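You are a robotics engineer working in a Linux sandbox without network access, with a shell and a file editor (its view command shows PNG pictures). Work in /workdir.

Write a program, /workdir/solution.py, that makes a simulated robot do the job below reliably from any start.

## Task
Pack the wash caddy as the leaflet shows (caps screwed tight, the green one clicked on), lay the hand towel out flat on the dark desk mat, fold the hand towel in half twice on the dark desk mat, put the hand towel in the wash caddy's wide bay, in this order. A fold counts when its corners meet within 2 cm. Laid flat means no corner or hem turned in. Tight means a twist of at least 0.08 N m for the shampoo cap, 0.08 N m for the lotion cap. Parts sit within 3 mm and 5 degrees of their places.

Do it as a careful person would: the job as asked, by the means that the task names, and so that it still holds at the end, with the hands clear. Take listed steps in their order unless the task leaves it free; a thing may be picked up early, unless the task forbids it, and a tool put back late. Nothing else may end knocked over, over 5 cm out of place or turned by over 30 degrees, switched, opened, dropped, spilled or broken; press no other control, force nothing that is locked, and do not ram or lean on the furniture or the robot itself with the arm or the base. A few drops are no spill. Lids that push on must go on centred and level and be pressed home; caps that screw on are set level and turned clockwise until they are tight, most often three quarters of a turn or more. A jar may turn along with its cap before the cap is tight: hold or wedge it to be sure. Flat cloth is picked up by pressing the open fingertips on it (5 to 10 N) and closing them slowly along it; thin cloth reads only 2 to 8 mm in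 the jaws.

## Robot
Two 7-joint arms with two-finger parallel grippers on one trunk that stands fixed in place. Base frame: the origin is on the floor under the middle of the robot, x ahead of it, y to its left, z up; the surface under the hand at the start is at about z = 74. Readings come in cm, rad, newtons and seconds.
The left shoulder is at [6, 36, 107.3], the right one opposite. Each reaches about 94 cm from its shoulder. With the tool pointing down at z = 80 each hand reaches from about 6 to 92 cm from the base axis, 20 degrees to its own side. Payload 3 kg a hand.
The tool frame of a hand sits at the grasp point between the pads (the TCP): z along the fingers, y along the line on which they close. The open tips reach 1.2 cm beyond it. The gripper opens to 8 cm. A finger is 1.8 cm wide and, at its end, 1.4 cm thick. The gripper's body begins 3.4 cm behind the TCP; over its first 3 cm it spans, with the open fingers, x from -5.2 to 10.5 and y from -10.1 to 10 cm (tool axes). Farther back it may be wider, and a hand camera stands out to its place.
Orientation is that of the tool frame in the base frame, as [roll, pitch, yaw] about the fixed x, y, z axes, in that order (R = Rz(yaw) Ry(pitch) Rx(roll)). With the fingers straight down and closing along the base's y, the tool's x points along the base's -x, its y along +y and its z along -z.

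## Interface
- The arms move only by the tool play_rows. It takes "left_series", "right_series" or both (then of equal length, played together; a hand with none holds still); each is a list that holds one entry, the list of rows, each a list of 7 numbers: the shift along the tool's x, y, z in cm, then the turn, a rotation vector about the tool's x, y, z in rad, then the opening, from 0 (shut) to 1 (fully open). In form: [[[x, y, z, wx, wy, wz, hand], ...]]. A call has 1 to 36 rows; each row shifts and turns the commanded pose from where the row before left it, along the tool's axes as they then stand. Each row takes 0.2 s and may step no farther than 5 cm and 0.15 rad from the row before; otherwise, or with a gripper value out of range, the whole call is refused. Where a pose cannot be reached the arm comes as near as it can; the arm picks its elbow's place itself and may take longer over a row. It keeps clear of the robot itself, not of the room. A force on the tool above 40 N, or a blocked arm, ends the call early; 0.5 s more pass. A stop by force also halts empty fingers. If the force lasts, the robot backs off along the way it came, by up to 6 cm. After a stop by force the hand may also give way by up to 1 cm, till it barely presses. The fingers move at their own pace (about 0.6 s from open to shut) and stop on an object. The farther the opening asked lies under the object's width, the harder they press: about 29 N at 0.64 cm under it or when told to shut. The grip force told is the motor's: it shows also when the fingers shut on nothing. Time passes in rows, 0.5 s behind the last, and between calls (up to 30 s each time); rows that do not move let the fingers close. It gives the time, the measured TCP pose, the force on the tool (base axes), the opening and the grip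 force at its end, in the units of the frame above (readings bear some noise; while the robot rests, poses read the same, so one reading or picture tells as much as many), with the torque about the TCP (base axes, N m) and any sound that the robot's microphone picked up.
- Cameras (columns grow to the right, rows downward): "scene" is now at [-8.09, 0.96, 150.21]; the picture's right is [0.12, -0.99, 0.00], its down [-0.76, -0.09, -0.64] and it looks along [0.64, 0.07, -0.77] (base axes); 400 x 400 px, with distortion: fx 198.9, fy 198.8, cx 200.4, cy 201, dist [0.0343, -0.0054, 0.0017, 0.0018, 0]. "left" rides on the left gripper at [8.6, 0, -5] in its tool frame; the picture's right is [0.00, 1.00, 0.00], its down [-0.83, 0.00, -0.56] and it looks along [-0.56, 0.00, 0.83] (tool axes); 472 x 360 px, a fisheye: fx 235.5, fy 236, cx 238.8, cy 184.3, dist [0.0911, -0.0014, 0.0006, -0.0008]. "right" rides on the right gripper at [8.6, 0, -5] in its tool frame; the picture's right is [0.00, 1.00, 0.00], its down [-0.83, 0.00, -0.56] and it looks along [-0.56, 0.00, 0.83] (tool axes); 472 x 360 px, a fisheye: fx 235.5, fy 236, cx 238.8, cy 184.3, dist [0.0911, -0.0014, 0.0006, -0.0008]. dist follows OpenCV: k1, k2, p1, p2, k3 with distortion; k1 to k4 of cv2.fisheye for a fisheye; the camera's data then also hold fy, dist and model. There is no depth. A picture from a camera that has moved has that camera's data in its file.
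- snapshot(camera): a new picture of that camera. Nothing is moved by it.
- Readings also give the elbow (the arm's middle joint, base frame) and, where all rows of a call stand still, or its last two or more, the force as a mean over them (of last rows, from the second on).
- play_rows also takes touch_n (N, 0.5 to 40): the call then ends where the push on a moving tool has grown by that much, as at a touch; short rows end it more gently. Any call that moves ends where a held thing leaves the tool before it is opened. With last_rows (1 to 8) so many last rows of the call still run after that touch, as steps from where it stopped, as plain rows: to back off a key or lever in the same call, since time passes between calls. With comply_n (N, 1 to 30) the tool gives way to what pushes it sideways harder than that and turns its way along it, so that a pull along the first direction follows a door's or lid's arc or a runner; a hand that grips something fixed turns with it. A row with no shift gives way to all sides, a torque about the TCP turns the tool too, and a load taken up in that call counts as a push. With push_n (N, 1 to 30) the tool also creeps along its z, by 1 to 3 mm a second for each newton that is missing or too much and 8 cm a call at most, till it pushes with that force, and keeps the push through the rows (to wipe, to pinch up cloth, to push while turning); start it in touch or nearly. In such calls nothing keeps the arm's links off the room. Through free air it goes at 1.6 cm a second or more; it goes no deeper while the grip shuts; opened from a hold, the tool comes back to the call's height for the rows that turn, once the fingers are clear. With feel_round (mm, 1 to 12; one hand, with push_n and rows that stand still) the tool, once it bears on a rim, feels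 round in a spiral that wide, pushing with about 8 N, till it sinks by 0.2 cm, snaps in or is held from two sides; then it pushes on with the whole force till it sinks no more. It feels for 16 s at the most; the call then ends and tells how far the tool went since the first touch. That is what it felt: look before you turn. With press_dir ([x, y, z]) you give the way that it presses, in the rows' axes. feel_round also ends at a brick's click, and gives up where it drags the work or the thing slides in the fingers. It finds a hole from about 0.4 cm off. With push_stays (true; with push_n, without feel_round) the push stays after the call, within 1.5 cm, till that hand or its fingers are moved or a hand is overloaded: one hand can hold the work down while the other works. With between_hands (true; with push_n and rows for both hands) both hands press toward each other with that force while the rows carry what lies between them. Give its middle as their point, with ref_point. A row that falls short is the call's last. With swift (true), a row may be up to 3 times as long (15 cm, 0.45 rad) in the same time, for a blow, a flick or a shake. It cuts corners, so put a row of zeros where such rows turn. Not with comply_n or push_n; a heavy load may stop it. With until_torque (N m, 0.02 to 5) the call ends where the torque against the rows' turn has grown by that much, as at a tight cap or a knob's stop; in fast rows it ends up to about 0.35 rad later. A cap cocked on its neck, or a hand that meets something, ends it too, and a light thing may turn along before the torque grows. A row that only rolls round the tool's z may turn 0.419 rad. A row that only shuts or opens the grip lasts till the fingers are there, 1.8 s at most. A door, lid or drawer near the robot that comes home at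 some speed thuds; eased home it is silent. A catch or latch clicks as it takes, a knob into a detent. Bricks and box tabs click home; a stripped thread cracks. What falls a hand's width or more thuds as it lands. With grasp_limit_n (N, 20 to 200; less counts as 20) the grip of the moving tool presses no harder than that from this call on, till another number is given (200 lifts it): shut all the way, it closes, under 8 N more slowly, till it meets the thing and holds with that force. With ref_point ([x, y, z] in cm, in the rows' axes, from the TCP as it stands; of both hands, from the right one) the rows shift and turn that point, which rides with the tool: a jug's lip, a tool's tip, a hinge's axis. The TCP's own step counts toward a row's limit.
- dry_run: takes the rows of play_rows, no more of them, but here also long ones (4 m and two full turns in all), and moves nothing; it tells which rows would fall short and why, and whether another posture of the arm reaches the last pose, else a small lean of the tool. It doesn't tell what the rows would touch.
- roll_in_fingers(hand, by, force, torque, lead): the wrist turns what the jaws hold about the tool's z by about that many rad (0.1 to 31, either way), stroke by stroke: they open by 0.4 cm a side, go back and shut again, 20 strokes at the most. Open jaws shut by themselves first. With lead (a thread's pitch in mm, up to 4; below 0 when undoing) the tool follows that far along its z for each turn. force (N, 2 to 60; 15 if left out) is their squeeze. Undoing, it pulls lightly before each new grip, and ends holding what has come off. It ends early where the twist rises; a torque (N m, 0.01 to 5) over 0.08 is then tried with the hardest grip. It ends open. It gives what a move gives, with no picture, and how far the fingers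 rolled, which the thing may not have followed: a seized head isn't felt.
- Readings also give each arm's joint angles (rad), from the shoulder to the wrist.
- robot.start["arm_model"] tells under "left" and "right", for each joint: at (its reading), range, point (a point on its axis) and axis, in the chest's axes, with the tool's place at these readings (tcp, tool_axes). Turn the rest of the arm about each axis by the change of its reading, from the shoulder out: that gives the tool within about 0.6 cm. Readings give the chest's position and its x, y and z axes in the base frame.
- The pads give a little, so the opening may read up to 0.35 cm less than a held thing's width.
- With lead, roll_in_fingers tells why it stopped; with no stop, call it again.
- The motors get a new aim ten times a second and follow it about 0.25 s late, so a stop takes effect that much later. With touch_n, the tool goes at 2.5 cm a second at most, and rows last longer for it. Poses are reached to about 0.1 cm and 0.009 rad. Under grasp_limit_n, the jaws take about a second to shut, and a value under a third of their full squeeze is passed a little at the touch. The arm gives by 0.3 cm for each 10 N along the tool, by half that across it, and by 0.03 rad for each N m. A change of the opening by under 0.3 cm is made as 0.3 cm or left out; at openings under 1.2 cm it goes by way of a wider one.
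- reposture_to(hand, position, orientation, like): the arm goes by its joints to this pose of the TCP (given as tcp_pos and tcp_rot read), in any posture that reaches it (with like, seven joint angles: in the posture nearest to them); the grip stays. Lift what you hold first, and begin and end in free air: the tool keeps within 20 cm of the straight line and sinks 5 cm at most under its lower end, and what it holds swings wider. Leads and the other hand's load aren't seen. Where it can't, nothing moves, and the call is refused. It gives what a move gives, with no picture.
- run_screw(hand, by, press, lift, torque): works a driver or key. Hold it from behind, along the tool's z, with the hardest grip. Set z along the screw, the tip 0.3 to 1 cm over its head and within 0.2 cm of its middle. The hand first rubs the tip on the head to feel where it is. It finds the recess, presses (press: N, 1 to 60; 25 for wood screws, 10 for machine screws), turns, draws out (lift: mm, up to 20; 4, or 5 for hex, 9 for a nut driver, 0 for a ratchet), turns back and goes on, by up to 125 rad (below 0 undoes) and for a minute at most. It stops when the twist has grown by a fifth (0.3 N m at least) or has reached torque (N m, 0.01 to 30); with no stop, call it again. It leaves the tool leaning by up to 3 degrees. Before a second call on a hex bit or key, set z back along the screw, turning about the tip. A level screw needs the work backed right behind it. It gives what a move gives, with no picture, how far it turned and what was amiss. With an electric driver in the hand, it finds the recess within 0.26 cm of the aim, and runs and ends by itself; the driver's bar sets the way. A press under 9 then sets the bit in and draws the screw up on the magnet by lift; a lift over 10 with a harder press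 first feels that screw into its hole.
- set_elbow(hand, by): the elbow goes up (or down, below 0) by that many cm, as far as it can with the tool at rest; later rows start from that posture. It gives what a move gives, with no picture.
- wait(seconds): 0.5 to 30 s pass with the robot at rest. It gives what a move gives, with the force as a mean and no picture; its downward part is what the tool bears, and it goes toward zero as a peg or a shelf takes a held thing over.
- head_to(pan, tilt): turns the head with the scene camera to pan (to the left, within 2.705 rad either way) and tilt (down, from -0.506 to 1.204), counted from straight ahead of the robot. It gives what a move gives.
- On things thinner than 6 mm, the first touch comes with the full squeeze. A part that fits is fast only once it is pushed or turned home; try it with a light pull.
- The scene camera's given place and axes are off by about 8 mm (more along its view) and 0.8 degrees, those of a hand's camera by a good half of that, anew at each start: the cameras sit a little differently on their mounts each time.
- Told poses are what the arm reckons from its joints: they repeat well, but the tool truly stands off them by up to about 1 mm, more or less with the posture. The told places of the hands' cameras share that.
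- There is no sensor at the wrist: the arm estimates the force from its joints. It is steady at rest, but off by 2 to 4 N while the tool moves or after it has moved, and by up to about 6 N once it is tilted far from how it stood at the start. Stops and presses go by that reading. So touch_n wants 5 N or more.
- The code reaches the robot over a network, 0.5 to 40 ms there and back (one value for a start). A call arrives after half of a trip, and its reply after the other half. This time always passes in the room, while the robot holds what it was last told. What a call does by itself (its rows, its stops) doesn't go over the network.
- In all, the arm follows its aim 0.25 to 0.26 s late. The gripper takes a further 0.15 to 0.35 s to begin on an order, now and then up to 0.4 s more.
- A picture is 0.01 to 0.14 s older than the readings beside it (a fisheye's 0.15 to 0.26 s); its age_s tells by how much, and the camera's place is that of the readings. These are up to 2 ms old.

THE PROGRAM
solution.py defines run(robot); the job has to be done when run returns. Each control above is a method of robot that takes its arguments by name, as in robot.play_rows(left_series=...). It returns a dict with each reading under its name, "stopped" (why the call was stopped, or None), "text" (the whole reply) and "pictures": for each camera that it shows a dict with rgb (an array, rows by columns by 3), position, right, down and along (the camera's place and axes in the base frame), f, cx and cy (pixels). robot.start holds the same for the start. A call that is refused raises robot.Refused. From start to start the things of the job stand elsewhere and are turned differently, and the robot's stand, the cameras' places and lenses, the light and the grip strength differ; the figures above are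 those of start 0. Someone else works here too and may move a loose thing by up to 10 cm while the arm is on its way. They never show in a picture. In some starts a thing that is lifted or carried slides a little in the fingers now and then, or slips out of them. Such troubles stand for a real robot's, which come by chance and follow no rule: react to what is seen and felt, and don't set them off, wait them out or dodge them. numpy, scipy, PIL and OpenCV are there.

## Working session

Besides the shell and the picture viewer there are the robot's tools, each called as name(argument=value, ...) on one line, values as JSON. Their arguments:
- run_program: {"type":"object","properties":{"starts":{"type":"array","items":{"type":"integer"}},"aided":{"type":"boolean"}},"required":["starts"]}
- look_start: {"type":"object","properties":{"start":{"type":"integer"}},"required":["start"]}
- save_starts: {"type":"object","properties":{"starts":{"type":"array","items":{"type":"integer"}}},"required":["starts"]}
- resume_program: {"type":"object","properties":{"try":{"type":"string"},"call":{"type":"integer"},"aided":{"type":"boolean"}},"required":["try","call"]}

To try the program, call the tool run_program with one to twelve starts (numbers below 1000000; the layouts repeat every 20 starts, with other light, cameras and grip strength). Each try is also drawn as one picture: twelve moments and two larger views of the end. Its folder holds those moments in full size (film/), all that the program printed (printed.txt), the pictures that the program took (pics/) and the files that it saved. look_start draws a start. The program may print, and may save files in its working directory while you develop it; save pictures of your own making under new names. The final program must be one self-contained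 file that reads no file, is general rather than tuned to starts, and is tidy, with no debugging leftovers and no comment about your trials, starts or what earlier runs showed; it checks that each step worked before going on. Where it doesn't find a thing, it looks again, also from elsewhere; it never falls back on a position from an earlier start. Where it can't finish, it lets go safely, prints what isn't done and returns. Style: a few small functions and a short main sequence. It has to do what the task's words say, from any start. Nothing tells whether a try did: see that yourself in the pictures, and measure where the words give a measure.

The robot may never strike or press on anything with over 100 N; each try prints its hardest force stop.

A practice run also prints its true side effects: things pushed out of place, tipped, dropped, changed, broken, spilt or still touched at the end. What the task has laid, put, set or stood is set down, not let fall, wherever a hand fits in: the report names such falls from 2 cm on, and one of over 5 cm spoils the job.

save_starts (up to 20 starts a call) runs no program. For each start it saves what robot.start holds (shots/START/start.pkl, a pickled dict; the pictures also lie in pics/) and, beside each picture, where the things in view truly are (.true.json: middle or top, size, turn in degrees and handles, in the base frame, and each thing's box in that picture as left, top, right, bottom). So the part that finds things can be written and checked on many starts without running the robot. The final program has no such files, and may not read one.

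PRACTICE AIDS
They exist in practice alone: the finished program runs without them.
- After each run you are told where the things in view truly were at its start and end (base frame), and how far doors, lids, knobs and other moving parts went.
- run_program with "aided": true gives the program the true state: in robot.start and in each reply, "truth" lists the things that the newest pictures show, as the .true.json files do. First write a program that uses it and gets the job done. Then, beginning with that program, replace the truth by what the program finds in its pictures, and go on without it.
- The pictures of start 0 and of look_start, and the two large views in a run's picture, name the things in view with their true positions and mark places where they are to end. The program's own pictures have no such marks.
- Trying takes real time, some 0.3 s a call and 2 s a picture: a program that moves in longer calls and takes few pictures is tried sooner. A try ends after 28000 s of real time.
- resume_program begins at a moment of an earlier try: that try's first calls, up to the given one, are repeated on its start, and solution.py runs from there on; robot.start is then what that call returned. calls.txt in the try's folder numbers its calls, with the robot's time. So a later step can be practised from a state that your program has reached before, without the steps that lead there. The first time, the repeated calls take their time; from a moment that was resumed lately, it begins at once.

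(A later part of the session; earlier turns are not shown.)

```bash
cd /workdir && ls && wc -l dev/*.py
```

```text
__pycache__
bq.py
build.py
bv.py
clean.py
dev
ev.sh
f1.py
f2.py
f3.py
f4.py
fake.py
ks.py
lg.sh
mont.py
offl.py
ph.py
pics
pm.py
pq.py
runs
se.py
shots
solution.py
sq.py
st.py
start0
sub.py
t1.py
th.py
tm.py
v
var.sh
xl.py
xq.sh
xv.py
zc.py
zq.py
   278 dev/base.py
    70 dev/dbg.py
    24 dev/e1.py
    52 dev/e2.py
   115 dev/e3.py
    14 dev/e4.py
     9 dev/e5.py
    19 dev/e6.py
    17 dev/e7.py
    14 dev/e8.py
    24 dev/e9.py
    33 dev/ex.py
    85 dev/fit0.py
   192 dev/kitdo.py
   175 dev/kitdo_027.py
   187 dev/kitdo_029.py
   137 dev/kitsee.py
    14 dev/main.py
    11 dev/mf.py
     6 dev/mk.py
    14 dev/mont.py
    97 dev/motion.py
    10 dev/mt.py
     6 dev/off.py
    11 dev/offt.py
  1133 dev/solution_029.py
   423 dev/toweldo.py
   369 dev/toweldo_022.py
   379 dev/toweldo_025.py
   403 dev/toweldo_027.py
   425 dev/toweldo_028.py
   423 dev/toweldo_029.py
   109 dev/towelsee.py
    35 dev/x1.py
    38 dev/xp.py
    22 dev/xq.py
    56 dev/xt.py
  5429 total
```

```bash
cd /workdir && cat dev/toweldo.py
```

```text
# ---------------------------------------------------------------- handling the towel

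CLOTH_GRIP = TABLE + TIP + 0.13  # the TCP's height with the fingertips just off the mat
INSET = 1.6  # a hem is gripped this far from its corner
HEM_GRIPS = {1: (5.0, 3.5, 0.085, 0.13), 2: (6.0, 4.3, 0.13, 0.2)}  # layers: opening, bite, leans
FOLDED_SIZES = {1: (14.5, 43.0), 2: (14.6, 21.3)}  # folds: the outline's width and length
TRIES = {"hem": 4, "diagonal": 1, "faint hem": 1, "hang": 2}  # how often a way of spreading is tried before the towel is hung anew

Desk = namedtuple("Desk", "near left caddy")  # the mat's near and left edges, and the middle of the caddy's left rim
Grip = namedtuple("Grip", "hand start end opening force", defaults=[7])  # start, end: the poses before and after the fingers close


def is_clear(desk, p):
    """Whether the hand's body keeps off the caddy and off what stands behind that."""
    body = p[:3] + np.array([(10.5, 3, -3.4), (10.5, -3, -3.4), (3.2, 10, -3.4), (3.2, -10, -3.4), (-3.2, 10, -3.4),
                             (-3.2, -10, -3.4), (-5.2, 0, -3.4), (0, 5, 1), (0, -5, 1)]) @ tool_axes(p).T
    x, y = (body[:, :2] - desk.caddy).T
    return not np.any(((y < 0.8) & (body[:, 2] < CADDY_RIM + 0.8)) | ((y < 10.5) & (x > 15 + 0.36 * (body[:, 2] - TABLE))))


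def first_grip(desk, hand, yaw, opening, start, end):
    """The grip that closes across yaw, turned round or pitched as far as reach and room need; or None."""
    arm = start[:2] - hand.shoulder[:2]
    best = 0.2 * np.sign(toward(yaw) @ left_of(arm)) * (norm(arm) < 50)  # close in, an upright hand would straighten the wrist
    for pitch, half_turns in product(sorted(np.arange(-0.35, 0.36, 0.05), key=lambda a: abs(a - best)), (0, -1, 1)):
        poses = [p + pose((0, 0), 0, yaw + np.pi * half_turns, pitch * toward(yaw)) for p in (start, end)]
        if all(hand.reaches(p) and is_clear(desk, p) for p in poses):
            return Grip(hand, *poses, opening)


def hem_grip(desk, hand, point, outward, yaw, layers=1):
    """One finger holds the cloth down while the other, on the mat, scoops the hem up against it."""
    opening, bite, lean, last_lean = HEM_GRIPS[layers]
    return first_grip(desk, hand, yaw, opening, pose(point + outward * (opening / 2 - bite), CLOTH_GRIP, 0, lean * outward),
                      pose(point - outward * bite, CLOTH_GRIP, 0, last_lean * outward))


def tip_grip(desk, hand, tip):
    """Takes a clean corner by one of its hems, any other tip by a ridge that runs out into it."""
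    inward = heading(tip.inward)
    if tip.square:
        grips = [hem_grip(desk, hand, tip.point + INSET * toward(inward + by), -toward(inward - by), inward + by) for by in (np.pi / 4, -np.pi / 4)]
        return min(filter(None, grips), key=lambda grip: norm(grip.start[4:]), default=None)
    p = pose(tip.point + 2.2 * tip.inward, CLOTH_GRIP)
    return next(filter(None, (first_grip(desk, hand, inward + by, 4.0, p, p) for by in (0, 0.3, -0.3, 0.6, -0.6))), None)


def park(hand, desk):
    """Takes the hand out of the other's way: the right one beyond the caddy, the left one to the mat's end."""
    here = hand.pose
    x = max(desk.caddy[0] - 3, 42)
    y = desk.left - 10 if hand.name == "left" else desk.caddy[1] - 44
    if norm(here[:2] - (x, y)) > 12 or here[2] < TABLE + 20:
        hand.go(hand.eased(shifted(here, z=5)), hand.eased(pose((x, here[1]), TABLE + 24, here[3])), hand.eased(pose((x, y), TABLE + 26)))


def approach(grip, desk):
    hand, goal = grip.hand, grip.start
    y = min(goal[1], desk.caddy[1] + 12) if hand.name == "right" else goal[1]  # low down, the right hand keeps under the left elbow
    over = pose((min(goal[0], max(desk.caddy[0], 45)), y), TABLE + 18, goal[3])
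    hand.go(hand.eased(over), hand.eased(shifted(goal, z=9)), hand.eased(shifted(goal, z=5)), opening=grip.opening)


def close_on_cloth(hand, start, end, opening, force):
    """Presses the open fingertips on the cloth and closes them slowly along it."""
    lowest = shifted(start, z=0.9 * norm(start[4:]) * np.all(start == end) - 0.5 * np.any(start != end))
    astride = hand.touch(lowest, 5) < lowest[2] + 0.12 and np.all(start == end)  # both fingers are beside a narrow tip
    push = {} if astride else {"push_n": force, "press_dir": (-tool_axes(start)[2]).tolist()}
    hand.go(rest=2 + int(max(hand.pose[2] - CLOTH_GRIP, 0) / 0.35), **push)
    start, end = hand.pose, hand.pose + end - start
    for _ in range(3):
        shares = np.minimum(np.arange(opening - hand.gap + 0.5, opening + 1.75, 0.5) / opening, 1)
        with suppress(Trouble):
            return hand.go(*(start + share * (end - start) for share in shares), opening=opening * (1 - shares), **push)
        log('SNAG')
    raise Trouble("the fingertips catch on the mat")


def pinch(desk, grips, least=0.1, most=8.0):
    """Takes hold of the cloth, which must then read between least and most in the jaws."""
    for grip in grips[::-1]:
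        approach(grip, desk)
    for grip in grips:
        close_on_cloth(*grip)
    hands = [grip.hand for grip in grips]
    hands[0].rig.go({hand: [hand.eased(shifted(hand.pose, z=1.5))] for hand in hands}, step=0.75, rest=1)
    log('PINCH', [hand.gap for hand in hands])
    if not all(least < hand.gap < most for hand in hands):
        raise Trouble("the pinch got too little or too much cloth")


def let_go(rig, opening=5.0, leave=(0.0, 0.0)):
    """Opens the shut hands and lifts them off the towel."""
    hands = [hand for hand in (rig.left, rig.right) if hand.opening == 0]
    rig.go({hand: [hand.pose] for hand in hands}, opening=opening, rest=2)
    rig.go({hand: [hand.eased(shifted(hand.pose, leave, 5))] for hand in hands}, step=2.0)


def set_down(rig, desk):
    """After a mishap: lays what the hands still hold of the towel on the mat and frees them."""
    hands = [hand for hand in (rig.left, rig.right) if hand.holds and hand.pose[2] > TABLE + 5]
    with suppress(Trouble):
        if len(hands) == 1 and hands[0].pose[1] < desk.caddy[1] + 10:
            hands[0].go(*route(hands[0], pose((desk.near + 22, desk.caddy[1] + 25), TABLE + 24, hands[0].pose[3]), 0)[:2])
        if hands:
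            rig.go({hand: [hand.eased(pose(hand.pose[:2] + [3, 0], TABLE + 5, hand.pose[3]))] for hand in hands}, step=2.0)
    for hand in (rig.left, rig.right):
        if hand.pose[2] < TABLE + 2:
            hand.go(shifted(hand.pose, z=1))
        hand.withdraw(TABLE + 8)


def carry(rig, ways, **options):
    rig.go({hand: [hand.eased(p) for p in way] for hand, way in ways.items()}, **options)
    if not all(hand.holds for hand in ways):
        raise Trouble("the towel slipped out of the fingers")


def look_down(hand, middle, find):
    """A view from above the middle, or else from beside it, and what find makes of that."""
    for offset in ((0, 0), (-5, -12), (5, 8)):
        view = hand.look(*route(hand, pose(middle + offset, TABLE + 32, 0.0, (0.38, 0.0)), 0)[1:], opening=8)
        with suppress(Trouble):
            return view, find(view)
    raise Trouble("cannot see the towel on the mat")


def find_desk(rig, kit):
    """Finds the mat's edges from several sides, which also tells the errors of the left hand's camera."""
    hand = rig.left
    middle = find_with_head(rig, towel_middle)
    *views, corner = look_down(hand, middle + [0, 9], partial(rough_mat_corner, middle=middle))
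    for x, y, yaw in ((22, -14, 1.3), (20, -16, -0.1), (18, -22, -1.5), (15, -17, -2.7), (14, -44, -2.7)):
        views.append(hand.look(hand.eased(pose(corner + [x, y], TABLE + 17, yaw, 0.2 * toward(yaw)))))
    return Desk(*fit_mat(views, corner), placed([0, 24.25, 0], kit["caddy"])[:2])


def see_towel(rig, desk, height=TABLE + 0.3):
    """The towel from above, with the hands clear of it."""
    hand = rig.left
    try:
        park(rig.right, desk)
    except Trouble:
        park(hand, desk)
        park(rig.right, desk)
    low, high = np.array([desk.near - 4, desk.caddy[1] - 20]), np.array([desk.near + 50, desk.left + 4])
    _, towel = look_down(hand, np.array([desk.near + 25, desk.left - 28]), partial(Towel, low=low, high=high, height=height))
    hand.unwind()
    rig.right.unwind()
    spy_towel(rig, _, towel, desk)
    return towel


def work_line(rig, desk):
    """Where the flat towel's near right corner is to lie, and the way its near hem runs, so that both hands get at it."""
    for skew in np.arange(0, 0.25, 0.01):
        corner, along = np.array([desk.near + 3.5, desk.caddy[1] + 13 + 20 * skew]), toward(np.pi / 2 - skew)
        if norm(corner + (LONG - INSET) * along - rig.left.shoulder[:2]) > 31:
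            break
    return corner, along


def hang_and_drag(rig, desk, grip, inward):
    """Lifts the towel by one tip, from which the cloth lies inward, and draws it out into a strip."""
    hand = grip.hand
    first, last = np.array([desk.near + 34, desk.left - 9]), np.array([desk.near + 10, desk.caddy[1] + 14])
    pinch(desk, [grip])
    yaw = grip.end[3] + wrap(heading(first - last) - heading(inward))
    yaw = min(yaw + np.array([-2, 0, 2]) * np.pi, key=lambda a: abs(a - np.mean(hand.yaws(last))))
    way = [pose(first + share * (last - first), TABLE + z, yaw) for share, z in ((0, 53), (0, 48), (0.57, 22), (0.87, 8), (1, 2))]
    carry(rig, {hand: [shifted(hand.pose, z=14), *way]})
    let_go(rig, 4.0)


def unfold(rig, desk, towel):
    """Lifts a badly folded towel off the mat or out of the bay by its top layer, so that it falls open."""
    spot = towel.middle - desk.caddy
    spot = np.clip(spot, (-1.5, -11), (1.5, -8)) if spot[1] < 0 else (spot[0], max(spot[1], 3))  # clear of the caddy's rim
    p = rig.left.eased(pose(desk.caddy + spot, CLOTH_GRIP, -np.pi / 2))
    hang_and_drag(rig, desk, Grip(rig.left, p, p, 3.0), toward(-np.pi / 2))


def stretch_and_lay(rig, desk, grips, span, depth, start, along, feel=True):
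    """Lifts the towel by two corners, pulls it taut to about span and draws it out depth cm away from the robot.

    Its trailing side is to lie on the line that runs from start, below the right hand, along.
    """
    pinch(desk, grips)
    right, left = rig.right, rig.left
    across = left.pose[:2] - right.pose[:2]
    yaws = {hand: hand.pose[3] + wrap(heading(along) - heading(across)) for hand in (right, left)}

    def both(width, *stations):
        return {hand: [pose(start + (span + side * width) / 2 * along - x * left_of(along), TABLE + z, yaws[hand]) for x, z in stations]
                for hand, side in ((right, -1), (left, 1))}

    top = (-2.5, depth + 3.5)
    carry(rig, {hand: [shifted(hand.pose, z=10)] for hand in (right, left)})
    carry(rig, both(min(norm(across), span) - 2, top), rest=2)
    if feel:
        carry(rig, both(span + 2, top), step=0.5, touch_n=6)
    width = norm(left.pose[:3] - right.pose[:3]) - 0.4 if feel else span + 1.7
    log('TAUT', width)
    carry(rig, both(width, (-2.5, depth - 0.5), (0.38 * depth, 0.68 * depth), (0.8 * depth, 7), (depth, 2.3)), step=3)
    let_go(rig)


def long_hems(towel):
    """The pairs of tips, right one first, between which a long hem may lie, with the share of it that shows."""
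    for pair in combinations(towel.tips, 2):
        a, b = sorted(pair, key=lambda tip: tip.point[1])
        if 34 < norm(a.point - b.point) < LONG + 3 and (a.square or b.square):
            yield a, b, towel.edge_between(a.point, b.point)


def hem_grips(rig, desk, towel, a, b):
    """The grips of the right and the left hand at the ends of a hem."""
    along = unit(b.point - a.point)
    outward = left_of(along) * np.sign(left_of(along) @ (a.point - towel.middle))
    return [hem_grip(desk, hand, tip.point + INSET * way, outward, heading(way)) if tip.square else tip_grip(desk, hand, tip)
            for hand, tip, way in ((rig.right, a, along), (rig.left, b, -along))]


def hem_moves(rig, desk, towel, name, least, spread):
    """Lays a towel of at least that spread anew by a long hem of which at least that share shows; clean and near ones first."""
    corner, along = work_line(rig, desk)
    hems = [(min(shows, 0.75) + a.square * b.square / 10 - (a.point + b.point)[0] / 2000, a, b)
            for a, b, shows in long_hems(towel) if shows > least and towel.spread > spread]
    for _, a, b in sorted(hems, key=lambda hem: -hem[0]):
        grips = hem_grips(rig, desk, towel, a, b)
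        if all(grips):
            yield name, partial(stretch_and_lay, rig, desk, grips, LONG - 2 * INSET, SHORT - 2, corner + INSET * along, along,
                                not (a.square and b.square and norm(a.point - b.point) > LONG - 1.5))


def diagonal_moves(rig, desk, towel):
    """Stretches a strip by its ends, which lays two flaps open."""
    start = np.array([desk.near + 3, desk.caddy[1] + 12.5])
    along = unit(np.array([max(start[0] + 2, 36), start[1] + 45]) - start)
    for pair in sorted(combinations(towel.tips, 2), key=lambda pair: -norm(pair[0].point - pair[1].point)):
        a, b = sorted(pair, key=lambda tip: tip.point[1])
        grips = [tip_grip(desk, rig.right, a), tip_grip(desk, rig.left, b)]
        if norm(a.point - b.point) > LONG + 2 and b.point[1] - a.point[1] > 25 and all(grips):
            yield "diagonal", partial(stretch_and_lay, rig, desk, grips, 45.0, 21.0, start, along)


def hanging_moves(rig, desk, towel, stale):
    """Hangs the towel by a tip that stands far out, though not by one just let go at the stale places."""
    def promise(tip):
        return norm(tip.point - towel.middle) + tip.square - 30 * any(norm(tip.point - place) < 7 for place in stale)

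    middle = Tip(towel.middle, toward(1.0), np.pi, False)
    for tip in [*sorted(towel.tips, key=promise, reverse=True), middle]:
        if grip := tip_grip(desk, rig.left, tip):
            yield "hang", partial(hang_and_drag, rig, desk, grip, tip.inward)


def quad(towel):
    """The four corners: near right, far right, far left, near left."""
    box = cv2.boxPoints(cv2.minAreaRect(np.float32(towel.outline)))
    box = box[np.argsort([heading(p - towel.middle) for p in box])]
    tips = np.array([tip.point for tip in towel.tips]).reshape(-1, 2)
    return np.array([tips[norm(tips - p).argmin()] if np.any(norm(tips - p) < 3) else p for p in box])


def is_flat(towel):
    corners = quad(towel)
    sides = norm(np.roll(corners, -1, axis=0) - corners)
    log('FLAT?', sides, towel.spread, [t.square for t in towel.tips], towel.creases(0.7))
    return (len(towel.tips) == 4 and all(tip.square for tip in towel.tips) and towel.spread > 0.96
            and np.all(np.abs(sides - [SHORT, LONG, SHORT, LONG]) < 1.2) and towel.creases(0.7) < 3)


def fold_grips(rig, desk, towel):
    """The grips for the first fold, if the towel lies flat and where the hands can fold it."""
    if not is_flat(towel):
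        return None
    corners = quad(towel)
    a, b = (Tip(point, None, np.pi / 2, True) for point in corners[[0, 3]])
    grips = hem_grips(rig, desk, towel, a, b)
    corner, along = work_line(rig, desk)
    return all(grips) and norm(corners[[0, 3]] - [corner, corner + LONG * along]).max() < 7 and grips


def spreading_move(rig, desk, towel, past, stale):
    """The most promising way to spread the towel further, after the past ones: its name and the move."""
    moves = [*hem_moves(rig, desk, towel, "hem", 0.75, 0.5), *diagonal_moves(rig, desk, towel),
             *hem_moves(rig, desk, towel, "faint hem", 0.42, 0.33), *hanging_moves(rig, desk, towel, stale)]
    if not moves:
        raise Trouble("the towel is out of reach")
    log('MOVES', [m[0] for m in moves])
    return min(moves, key=lambda move: (past.count(move[0]) >= TRIES[move[0]], past == ["hang"] and move[0] != "diagonal"))


def fold_lengthwise(rig, desk, towel):
    """Both hands lay the near hem on the far one."""
    corners = quad(towel)
    grips = fold_grips(rig, desk, towel)
    along = unit(corners[2] - corners[1])
    away = -left_of(along)
    pinch(desk, grips, 0.35, 0.65)
    spy_cloth('G1', rig.right, rig.left)
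    span = norm(rig.left.pose[:2] - rig.right.pose[:2])
    ways = {}
    for grip, side in zip(grips, (-1, 1)):
        first, last = grip.hand.pose[:2], corners[1:3].mean(axis=0) + (side * span / 2 - 0.72) * along - (3.45 + 0.5 * side) * away
        ways[grip.hand] = [pose(first + share * (last - first), TABLE + z, grip.end[3], (grip.end[4:] @ along) * along)
                           for share, z in ((0.3, 9.5), (0.55, 10.5), (0.8, 7.5), (1, 3.0))]
    carry(rig, ways, step=1.5, rest=2)
    spy_cloth('REL1', rig.right, rig.left)
    let_go(rig)


def end_point(towel, corners, end, depth):
    """The point of the strip's right (0) or left (3) end that lies depth from its closed side."""
    inward = unit(corners[3 - end] - corners[end])
    across = left_of(unit(corners[0] - corners[3]))
    x, y = (towel.outline - corners[end]) @ across, (towel.outline - corners[end]) @ inward
    depth += np.median(x[(np.abs(x) < 4) & (np.abs(y - 4) < 2)])
    return corners[end] + depth * across + np.median(y[(np.abs(x - depth) < 1.5) & (y < 8)]) * inward


def fold_crosswise(rig, desk, towel):
    """The left hand lays the left end on the right one."""
    corners = quad(towel)
    start, goal = (end_point(towel, corners, end, 7.0) for end in (3, 0))
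    way = unit(goal - start)
    log('ENDS', start, goal, corners)
    grip = hem_grip(desk, rig.left, start, -way, heading(left_of(way)), 2)
    if not grip:
        raise Trouble("the towel's end is out of reach")
    pinch(desk, [grip], 0.5, 0.95)
    spy_cloth('G2', rig.left)
    first, last = rig.left.pose[:2], goal - 3.0 * way + 0.9 * left_of(way)
    carry(rig, {rig.left: [pose(first + share * (last - first), TABLE + z, grip.end[3], lean * way) for share, z, lean in
                           ((0.35, 13.5, 0.6), (0.6, 14.5, 1.0), (0.87, 10.5, 1.0), (1, 5.0, 0.55))]}, step=1.5, rest=2)
    spy_cloth('REL2', rig.left)
    let_go(rig, 7.0, 2 * way)


def is_folded(towel, folds):
    """Whether the towel has the size that so many neat folds give it, with no hem or ridge across it."""
    log('FOLDED?', towel.size(), towel.spread, towel.creases(2.2))
    return np.all(np.abs(towel.size() - FOLDED_SIZES[folds]) < 1.25) and towel.creases(2.2) < 4


def spread_ridge(hand, way):
    """Lowers the pinched ridge, strokes it flat that way with the opening finger and lifts the hand off."""
    hand.touch(shifted(hand.pose, z=TABLE + 2 - hand.pose[2]), 8)
    hand.press(8, 6)
    spy_cloth('REL3', hand)
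    widths, here = np.linspace(hand.gap, 8, 12), hand.pose
    hand.go(*(shifted(here, (width - widths[0]) / 2 * way) for width in widths), opening=widths, rest=2,
            push_n=8, press_dir=(-tool_axes(here)[2]).tolist())
    hand.go(hand.eased(shifted(hand.pose, -way, 6)), step=2)


def lay_in_bay(rig, desk, caddy, towel):
    """The left hand pinches up a ridge near the packet's closed end and draws the packet in over the bay's rim."""
    hand, corners = rig.left, quad(towel)
    closed, other = corners[2:].mean(axis=0), corners[:2].mean(axis=0)
    way, along = unit(closed - other), toward(caddy[3])
    heel = closed - 10.5 * way - 2.6 * left_of(way)
    pinch(desk, [Grip(hand, *(pose(heel + by * way, CLOTH_GRIP, heading(way) - np.pi / 2) for by in (4.0, 0.5)), 8.0, 20)])
    spy_cloth('G3', hand)
    if hand.gap < 1.65:
        spread_ridge(hand, way)
        raise Trouble("the pinch missed the lowest layer")
    here, spot = hand.pose, placed([BAY[0] + 0.5, BAY[1] - 2, 0], caddy)[:2]
    last = hand.eased(pose(spot + 3 * along, TABLE + 3.5, heading(along) - np.pi / 2))
    rise = [pose(here[:2] - back * way, TABLE + z, here[3]) for back, z in ((2, 8.5), (6, 15.5), (7, 26))]
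    over, *descent = (pose(spot - back * along, TABLE + z, last[3], lean * along if lean else last[4:]) for back, z, lean in
                      ((18.5, 26, 0.25), (18.5, 14, 0.25), (12, 11, 0.12), (6, 9, 0), (0, 6.5, 0)))
    carry(rig, {hand: rise}, step=2)
    carry(rig, {hand: [over]}, step=2.5, rest=2)
    spy_cloth('H3', hand)
    carry(rig, {hand: descent}, step=1.3)
    with suppress(Trouble):  # the look that follows tells how the packet lies
        spread_ridge(hand, along)


def put_in_bay(rig, desk, kit, towel):
    """Lays the packet in the bay and tells whether it lies neatly there."""
    hand, caddy = rig.left, survey(rig.right, kit)["caddy"]
    park(rig.right, desk)
    lay_in_bay(rig, desk, caddy, towel)
    bay = placed([*BAY, 0], caddy)[:2]
    view = hand.look(*route(hand, pose(bay, TABLE + 22, -1.2, 0.3 * toward(-1.2)), 0), opening=8)
    towel = Towel(view, bay - 18, bay + 18, TABLE + 2)
    spy_towel(rig, view, towel, desk)
    bay_looks(hand, bay)
    return is_folded(towel, 2) and norm(towel.middle - bay) < 4


def stow_towel(rig, kit):
    """Looks at the towel and makes the move that its state calls for, until it lies folded in the bay."""
    desk = find_desk(rig, kit)
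    log('DESK', desk, rig.left.mount.round(3).tolist())
    past, stale, folds, smooth = [], [], 0, False
    for _ in range(32):
        towel = see_towel(rig, desk, TABLE + 0.3 + 0.45 * folds)
        if towel.middle[1] < desk.caddy[1] + 3 or (folds and not is_folded(towel, folds)):
            name, move = "hang", partial(unfold, rig, desk, towel)
        elif folds == 2:
            name, move = "bay", partial(put_in_bay, rig, desk, kit, towel)
        elif folds == 1:
            name, move = "fold", partial(fold_crosswise, rig, desk, towel)
        elif smooth and fold_grips(rig, desk, towel):
            name, move = "fold", partial(fold_lengthwise, rig, desk, towel)
        else:
            name, move = spreading_move(rig, desk, towel, past, stale)
        log('MOVE', name)
        past = [*past, name] if name in ("hem", "diagonal", "faint hem") else [name]
        try:
            if move():
                return
            folds, smooth = folds + 1 if name == "fold" else 0, name == "hem" and towel.spread > 0.93
        except Trouble as trouble:
            print("trying again:", trouble); log('TROUBLE', trouble)
            set_down(rig, desk)
            smooth = False
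        stale = [hand.pose[:2] for hand in (rig.left, rig.right)]
    raise Trouble("the towel is not folded neatly" if folds < 2 else "the towel is folded but not in the bay")
```

```bash
cd /workdir && cat dev/kitdo.py dev/main.py
```

```text
# ---------------------------------------------------------------- packing the kit

PACKING_ORDER = [("bottle", "pink"), ("bottle", "green"), ("bottle", "blue"), ("cap", "pink"), ("cap", "blue"), ("cap", "green")]
OVER_KIT = TABLE + 13.5  # what passes at this height clears the tallest bottle
SURVEY_POSES = [(-4, -2, 23, 1.6), (-2, 0, 24, 0.0), (3, 3, 23, -1.3), (-5, 7, 18, -0.3), (-5, -7, 18, 0.3),
                (6, -3, 19, 1.7), (0, 0, 31, 0.8), (0, 0, 31, -0.7), (0, 0, 27, 2.2)]  # x, y, z, yaw about the kit


def find_with_head(rig, find):
    """What find makes of the scene camera's picture; it turns the head until there is something."""
    for pan in (None, 0.0, -0.5, 0.5):
        if pan is not None:
            rig.call("head_to", pan=pan, tilt=0.9)
        found = find(View(rig.picture("scene")))
        if found is not None:
            return found
    raise Trouble("the head camera finds nothing")


def route(hand, goal, height):
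    """The way to the goal: up to height, across and down."""
    height = max(height, goal[2])
    here = hand.pose
    return [hand.eased(shifted(here, z=max(height - here[2], 0))), hand.eased(shifted(goal, z=height - goal[2])), hand.eased(goal)]


def survey(hand, kit=None):
    """Finds the kit anew from several sides, and from further ones while a thing is missing.

    The first survey, with no kit yet, takes more views and also finds the camera's errors.
    """
    middle = kit["caddy"][:2] + [0, -8] if kit else find_with_head(hand.rig, kit_middle)
    views = []
    for x, y, z, yaw in SURVEY_POSES:
        views.append(hand.look(*route(hand, pose(middle + [x, y], TABLE + z, yaw, 0.25 * toward(yaw)), 0), opening=8))
        if len(views) < (3 if kit else 6):
            continue
        found = search_kit(views, middle)
        found = found and fit_kit(views, found, calibrate=not kit)
        missing = [thing for thing in ["caddy", *PACKING_ORDER] if thing not in found or support(views, found, [thing]) < 0.35]
        log('SURVEY', [round(support(views, found, [thing]), 2) for thing in found])
        if not missing:
            return found
    raise Trouble(f"cannot find {missing} standing upright")


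def recheck(view, kit, things):
    """Refines the things' places from a close view; they must not have moved."""
    fitted = fit_kit([view], kit)
    log('AIM', things, support([view], fitted, things), [(fitted[thing][:2] - kit[thing][:2]).round(2).tolist() for thing in things])
    if support([view], fitted, things) < 0.15:
        raise Trouble(f"{things[-1]} has moved")
    for thing in things:
        if norm(fitted[thing][:2] - kit[thing][:2]) < 0.3:
            kit[thing] = (kit[thing] + fitted[thing]) / 2


def hold(thing, place):
    """The pose in which the hand holds the thing when that stands at the place."""
    kind, colour = thing
    if kind == "bottle":
        yaw = wrap(place[3], np.pi / 2)
        return pose(place, place[2] + BOTTLE_HEIGHT[colour] - 3.0, yaw, 0.25 * toward(yaw))
    yaw = 1.1 if place[2] < CADDY_RIM else 0.0  # over the tray, this keeps the hand between the caddy and the leaflet
    return pose(place, place[2] + 2.4, yaw, 0.25 * toward(yaw)) if colour == "green" else pose(place, place[2] + 1.7, yaw)


def grip_part(hand, kit, thing):
    """Closes the fingers on the thing; gives the pose of the grip."""
    width, clearance = (3.6, 7.0) if thing[0] == "bottle" else (2.9, 6.0)
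    hover = shifted(hold(thing, kit[thing]), z=clearance)
    recheck(hand.look(*route(hand, hover, OVER_KIT + TIP), opening=width + 2.6), kit, [thing])
    grasp = hold(thing, kit[thing])
    hand.go(hand.eased(shifted(grasp, z=clearance - 2)))
    if hand.touch(grasp, 8) > grasp[2] + 0.5:
        raise Trouble(f"something is in the way of {thing}")
    hand.grip(0)
    if abs(hand.gap - width) > 0.35:
        raise Trouble(f"the grip missed {thing}")
    return grasp


def ease_in(hand, goal, below):
    """Lowers what the hand holds toward the goal and coaxes it past a rim; tells whether the hand came below that height."""
    return hand.touch(goal) < below or hand.press(10, 6) < below or hand.press(8, 5, feel_round=3) < below


def insert_bottle(hand, kit, thing):
    seat = hold(thing, np.r_[socket(kit, thing[1]), kit["caddy"][3]])
    hand.go(*route(hand, shifted(seat, z=5.5), OVER_KIT + seat[2] - CADDY_FLOOR))
    spy(hand, 'over socket', thing, seat)
    if not ease_in(hand, shifted(seat, z=-0.8), seat[2] + 2.5):
        raise Trouble(f"{thing} does not go into its socket")
    if hand.pose[2] > seat[2] + 0.3:
        hand.press(10, 8)


def slide_in_fingers(view, hand, thing, height):
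    """How far a cap that was gripped this high above its rim has since slid down."""
    def seen(slide):
        return support([view], {thing: np.r_[hand.pose[:2], hand.pose[2] - height - slide, 0]}, [thing], 5)

    slides = np.arange(-0.3, 1.3, 0.05)
    scores = np.array([seen(slide) for slide in slides])
    log('SLIDE', np.median(slides[scores >= scores.max() - 0.03]), scores.round(1))
    return np.median(slides[scores >= scores.max() - 0.03])


def put_cap_on(hand, kit, thing):
    """Sets the cap level on its bottle's neck."""
    colour = thing[1]
    rim, neck = CADDY_FLOOR + CAP_HOME[colour], BOTTLE_HEIGHT[colour] - CAP_HOME[colour]
    home = hold(thing, np.r_[kit["bottle", colour][:2], rim, 0])
    view = hand.look(*route(hand, shifted(home, z=neck + 3.5), OVER_KIT + home[2] - rim))
    recheck(view, kit, ["caddy", ("bottle", colour)])
    home[:3] = *kit["bottle", colour][:2], home[2] + slide_in_fingers(view, hand, thing, home[2] - rim)
    for offset in ((0, 0), (0.2, 0), (-0.2, 0)):
        hand.go(shifted(home, offset, neck + 0.7), step=2.0)
        spy(hand, 'over neck', thing, home)
        if ease_in(hand, shifted(home, offset, -1.0), home[2] + 1.1):
            break
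    if not -0.7 < hand.pose[2] - home[2] < 1.1:
        raise Trouble(f"{thing} does not sit on its neck")


def screw_tight(hand):
    for _ in range(3):
        reply = hand.rig.call("roll_in_fingers", hand=hand.name, by=16, force=20, torque=0.15, lead=3)
        if "rose to the torque" in reply["text"]:
            return
        if "nothing" in reply["text"]:
            break
    raise Trouble("the cap did not come tight")


def is_home(kit, thing):
    kind, colour = thing
    if kind == "bottle":
        return norm(kit[thing][:2] - socket(kit, colour)[:2]) < 0.6
    return CADDY_RIM < kit[thing][2] < CADDY_FLOOR + CAP_HOME[colour] + 0.3


def bring(hand, kit, thing, grasp):
    """Takes the gripped thing to its place, or else back to where it stood."""
    hand.go(shifted(grasp, z=1.5), step=1.0)
    try:
        (insert_bottle if thing[0] == "bottle" else put_cap_on)(hand, kit, thing)
    except Trouble:
        if hand.holds and hand.gap > 2.5:
            hand.go(*route(hand, shifted(grasp, z=3), OVER_KIT + grasp[2] - TABLE))
            hand.touch(shifted(grasp, z=-0.5))
        raise


def pack_part(hand, kit, thing):
    """Puts a bottle in its socket, or a cap on its bottle and makes it fast."""
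    snaps, resting = hand.rig.snaps, kit[thing][2] > CADDY_RIM
    grasp = grip_part(hand, kit, thing)
    if resting:
        ease_in(hand, shifted(grasp, z=-2), grasp[2] - kit[thing][2] + CADDY_FLOOR + CAP_HOME[thing[1]] + 1.1)
    else:
        bring(hand, kit, thing, grasp)
    if thing == ("cap", "green"):
        hand.press(30 if resting else 25, 12)
        if hand.rig.snaps == snaps and not resting:
            raise Trouble("the green cap did not click")
    elif thing[0] == "cap":
        screw_tight(hand)


def next_part(kit, loose):
    """What to pack next, or None; the tall bottle goes before one that stands close by it."""
    todo, tall = [thing for thing in PACKING_ORDER if thing in loose or not is_home(kit, thing)], ("bottle", "green")
    return tall if tall in todo and norm(kit[tall][:2] - kit[todo[0]][:2]) < 7.5 else next(iter(todo), None)


def pack_caddy(rig):
    hand, loose = rig.right, {thing for thing in PACKING_ORDER if thing[0] == "cap"}
    kit = survey(hand)
    for _ in range(14):
        spy_kit(hand, kit)
        thing = next_part(kit, loose)
        if thing is None:
            return kit
        try:
            pack_part(hand, kit, thing)
            loose.discard(thing)
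        except Trouble as trouble:
            print("trying again:", trouble); log('TROUBLE', trouble)
        hand.withdraw(OVER_KIT + 3)
        kit = survey(hand, kit)
    raise Trouble(f"{thing} could not be packed")
# ---------------------------------------------------------------- the job

def run(robot):
    rig = Rig(robot)
    undone = ["packing the caddy", "folding the towel and putting it in the bay"]
    try:
        kit = pack_caddy(rig)
        undone.pop(0)
        stow_towel(rig, kit)
    except Trouble as trouble:
        print(f"Not done: {', '.join(undone)} ({trouble})"); log('GIVE UP', trouble)
    for hand in (rig.left, rig.right):
        with suppress(Trouble):
            hand.withdraw(TABLE + 28)
```

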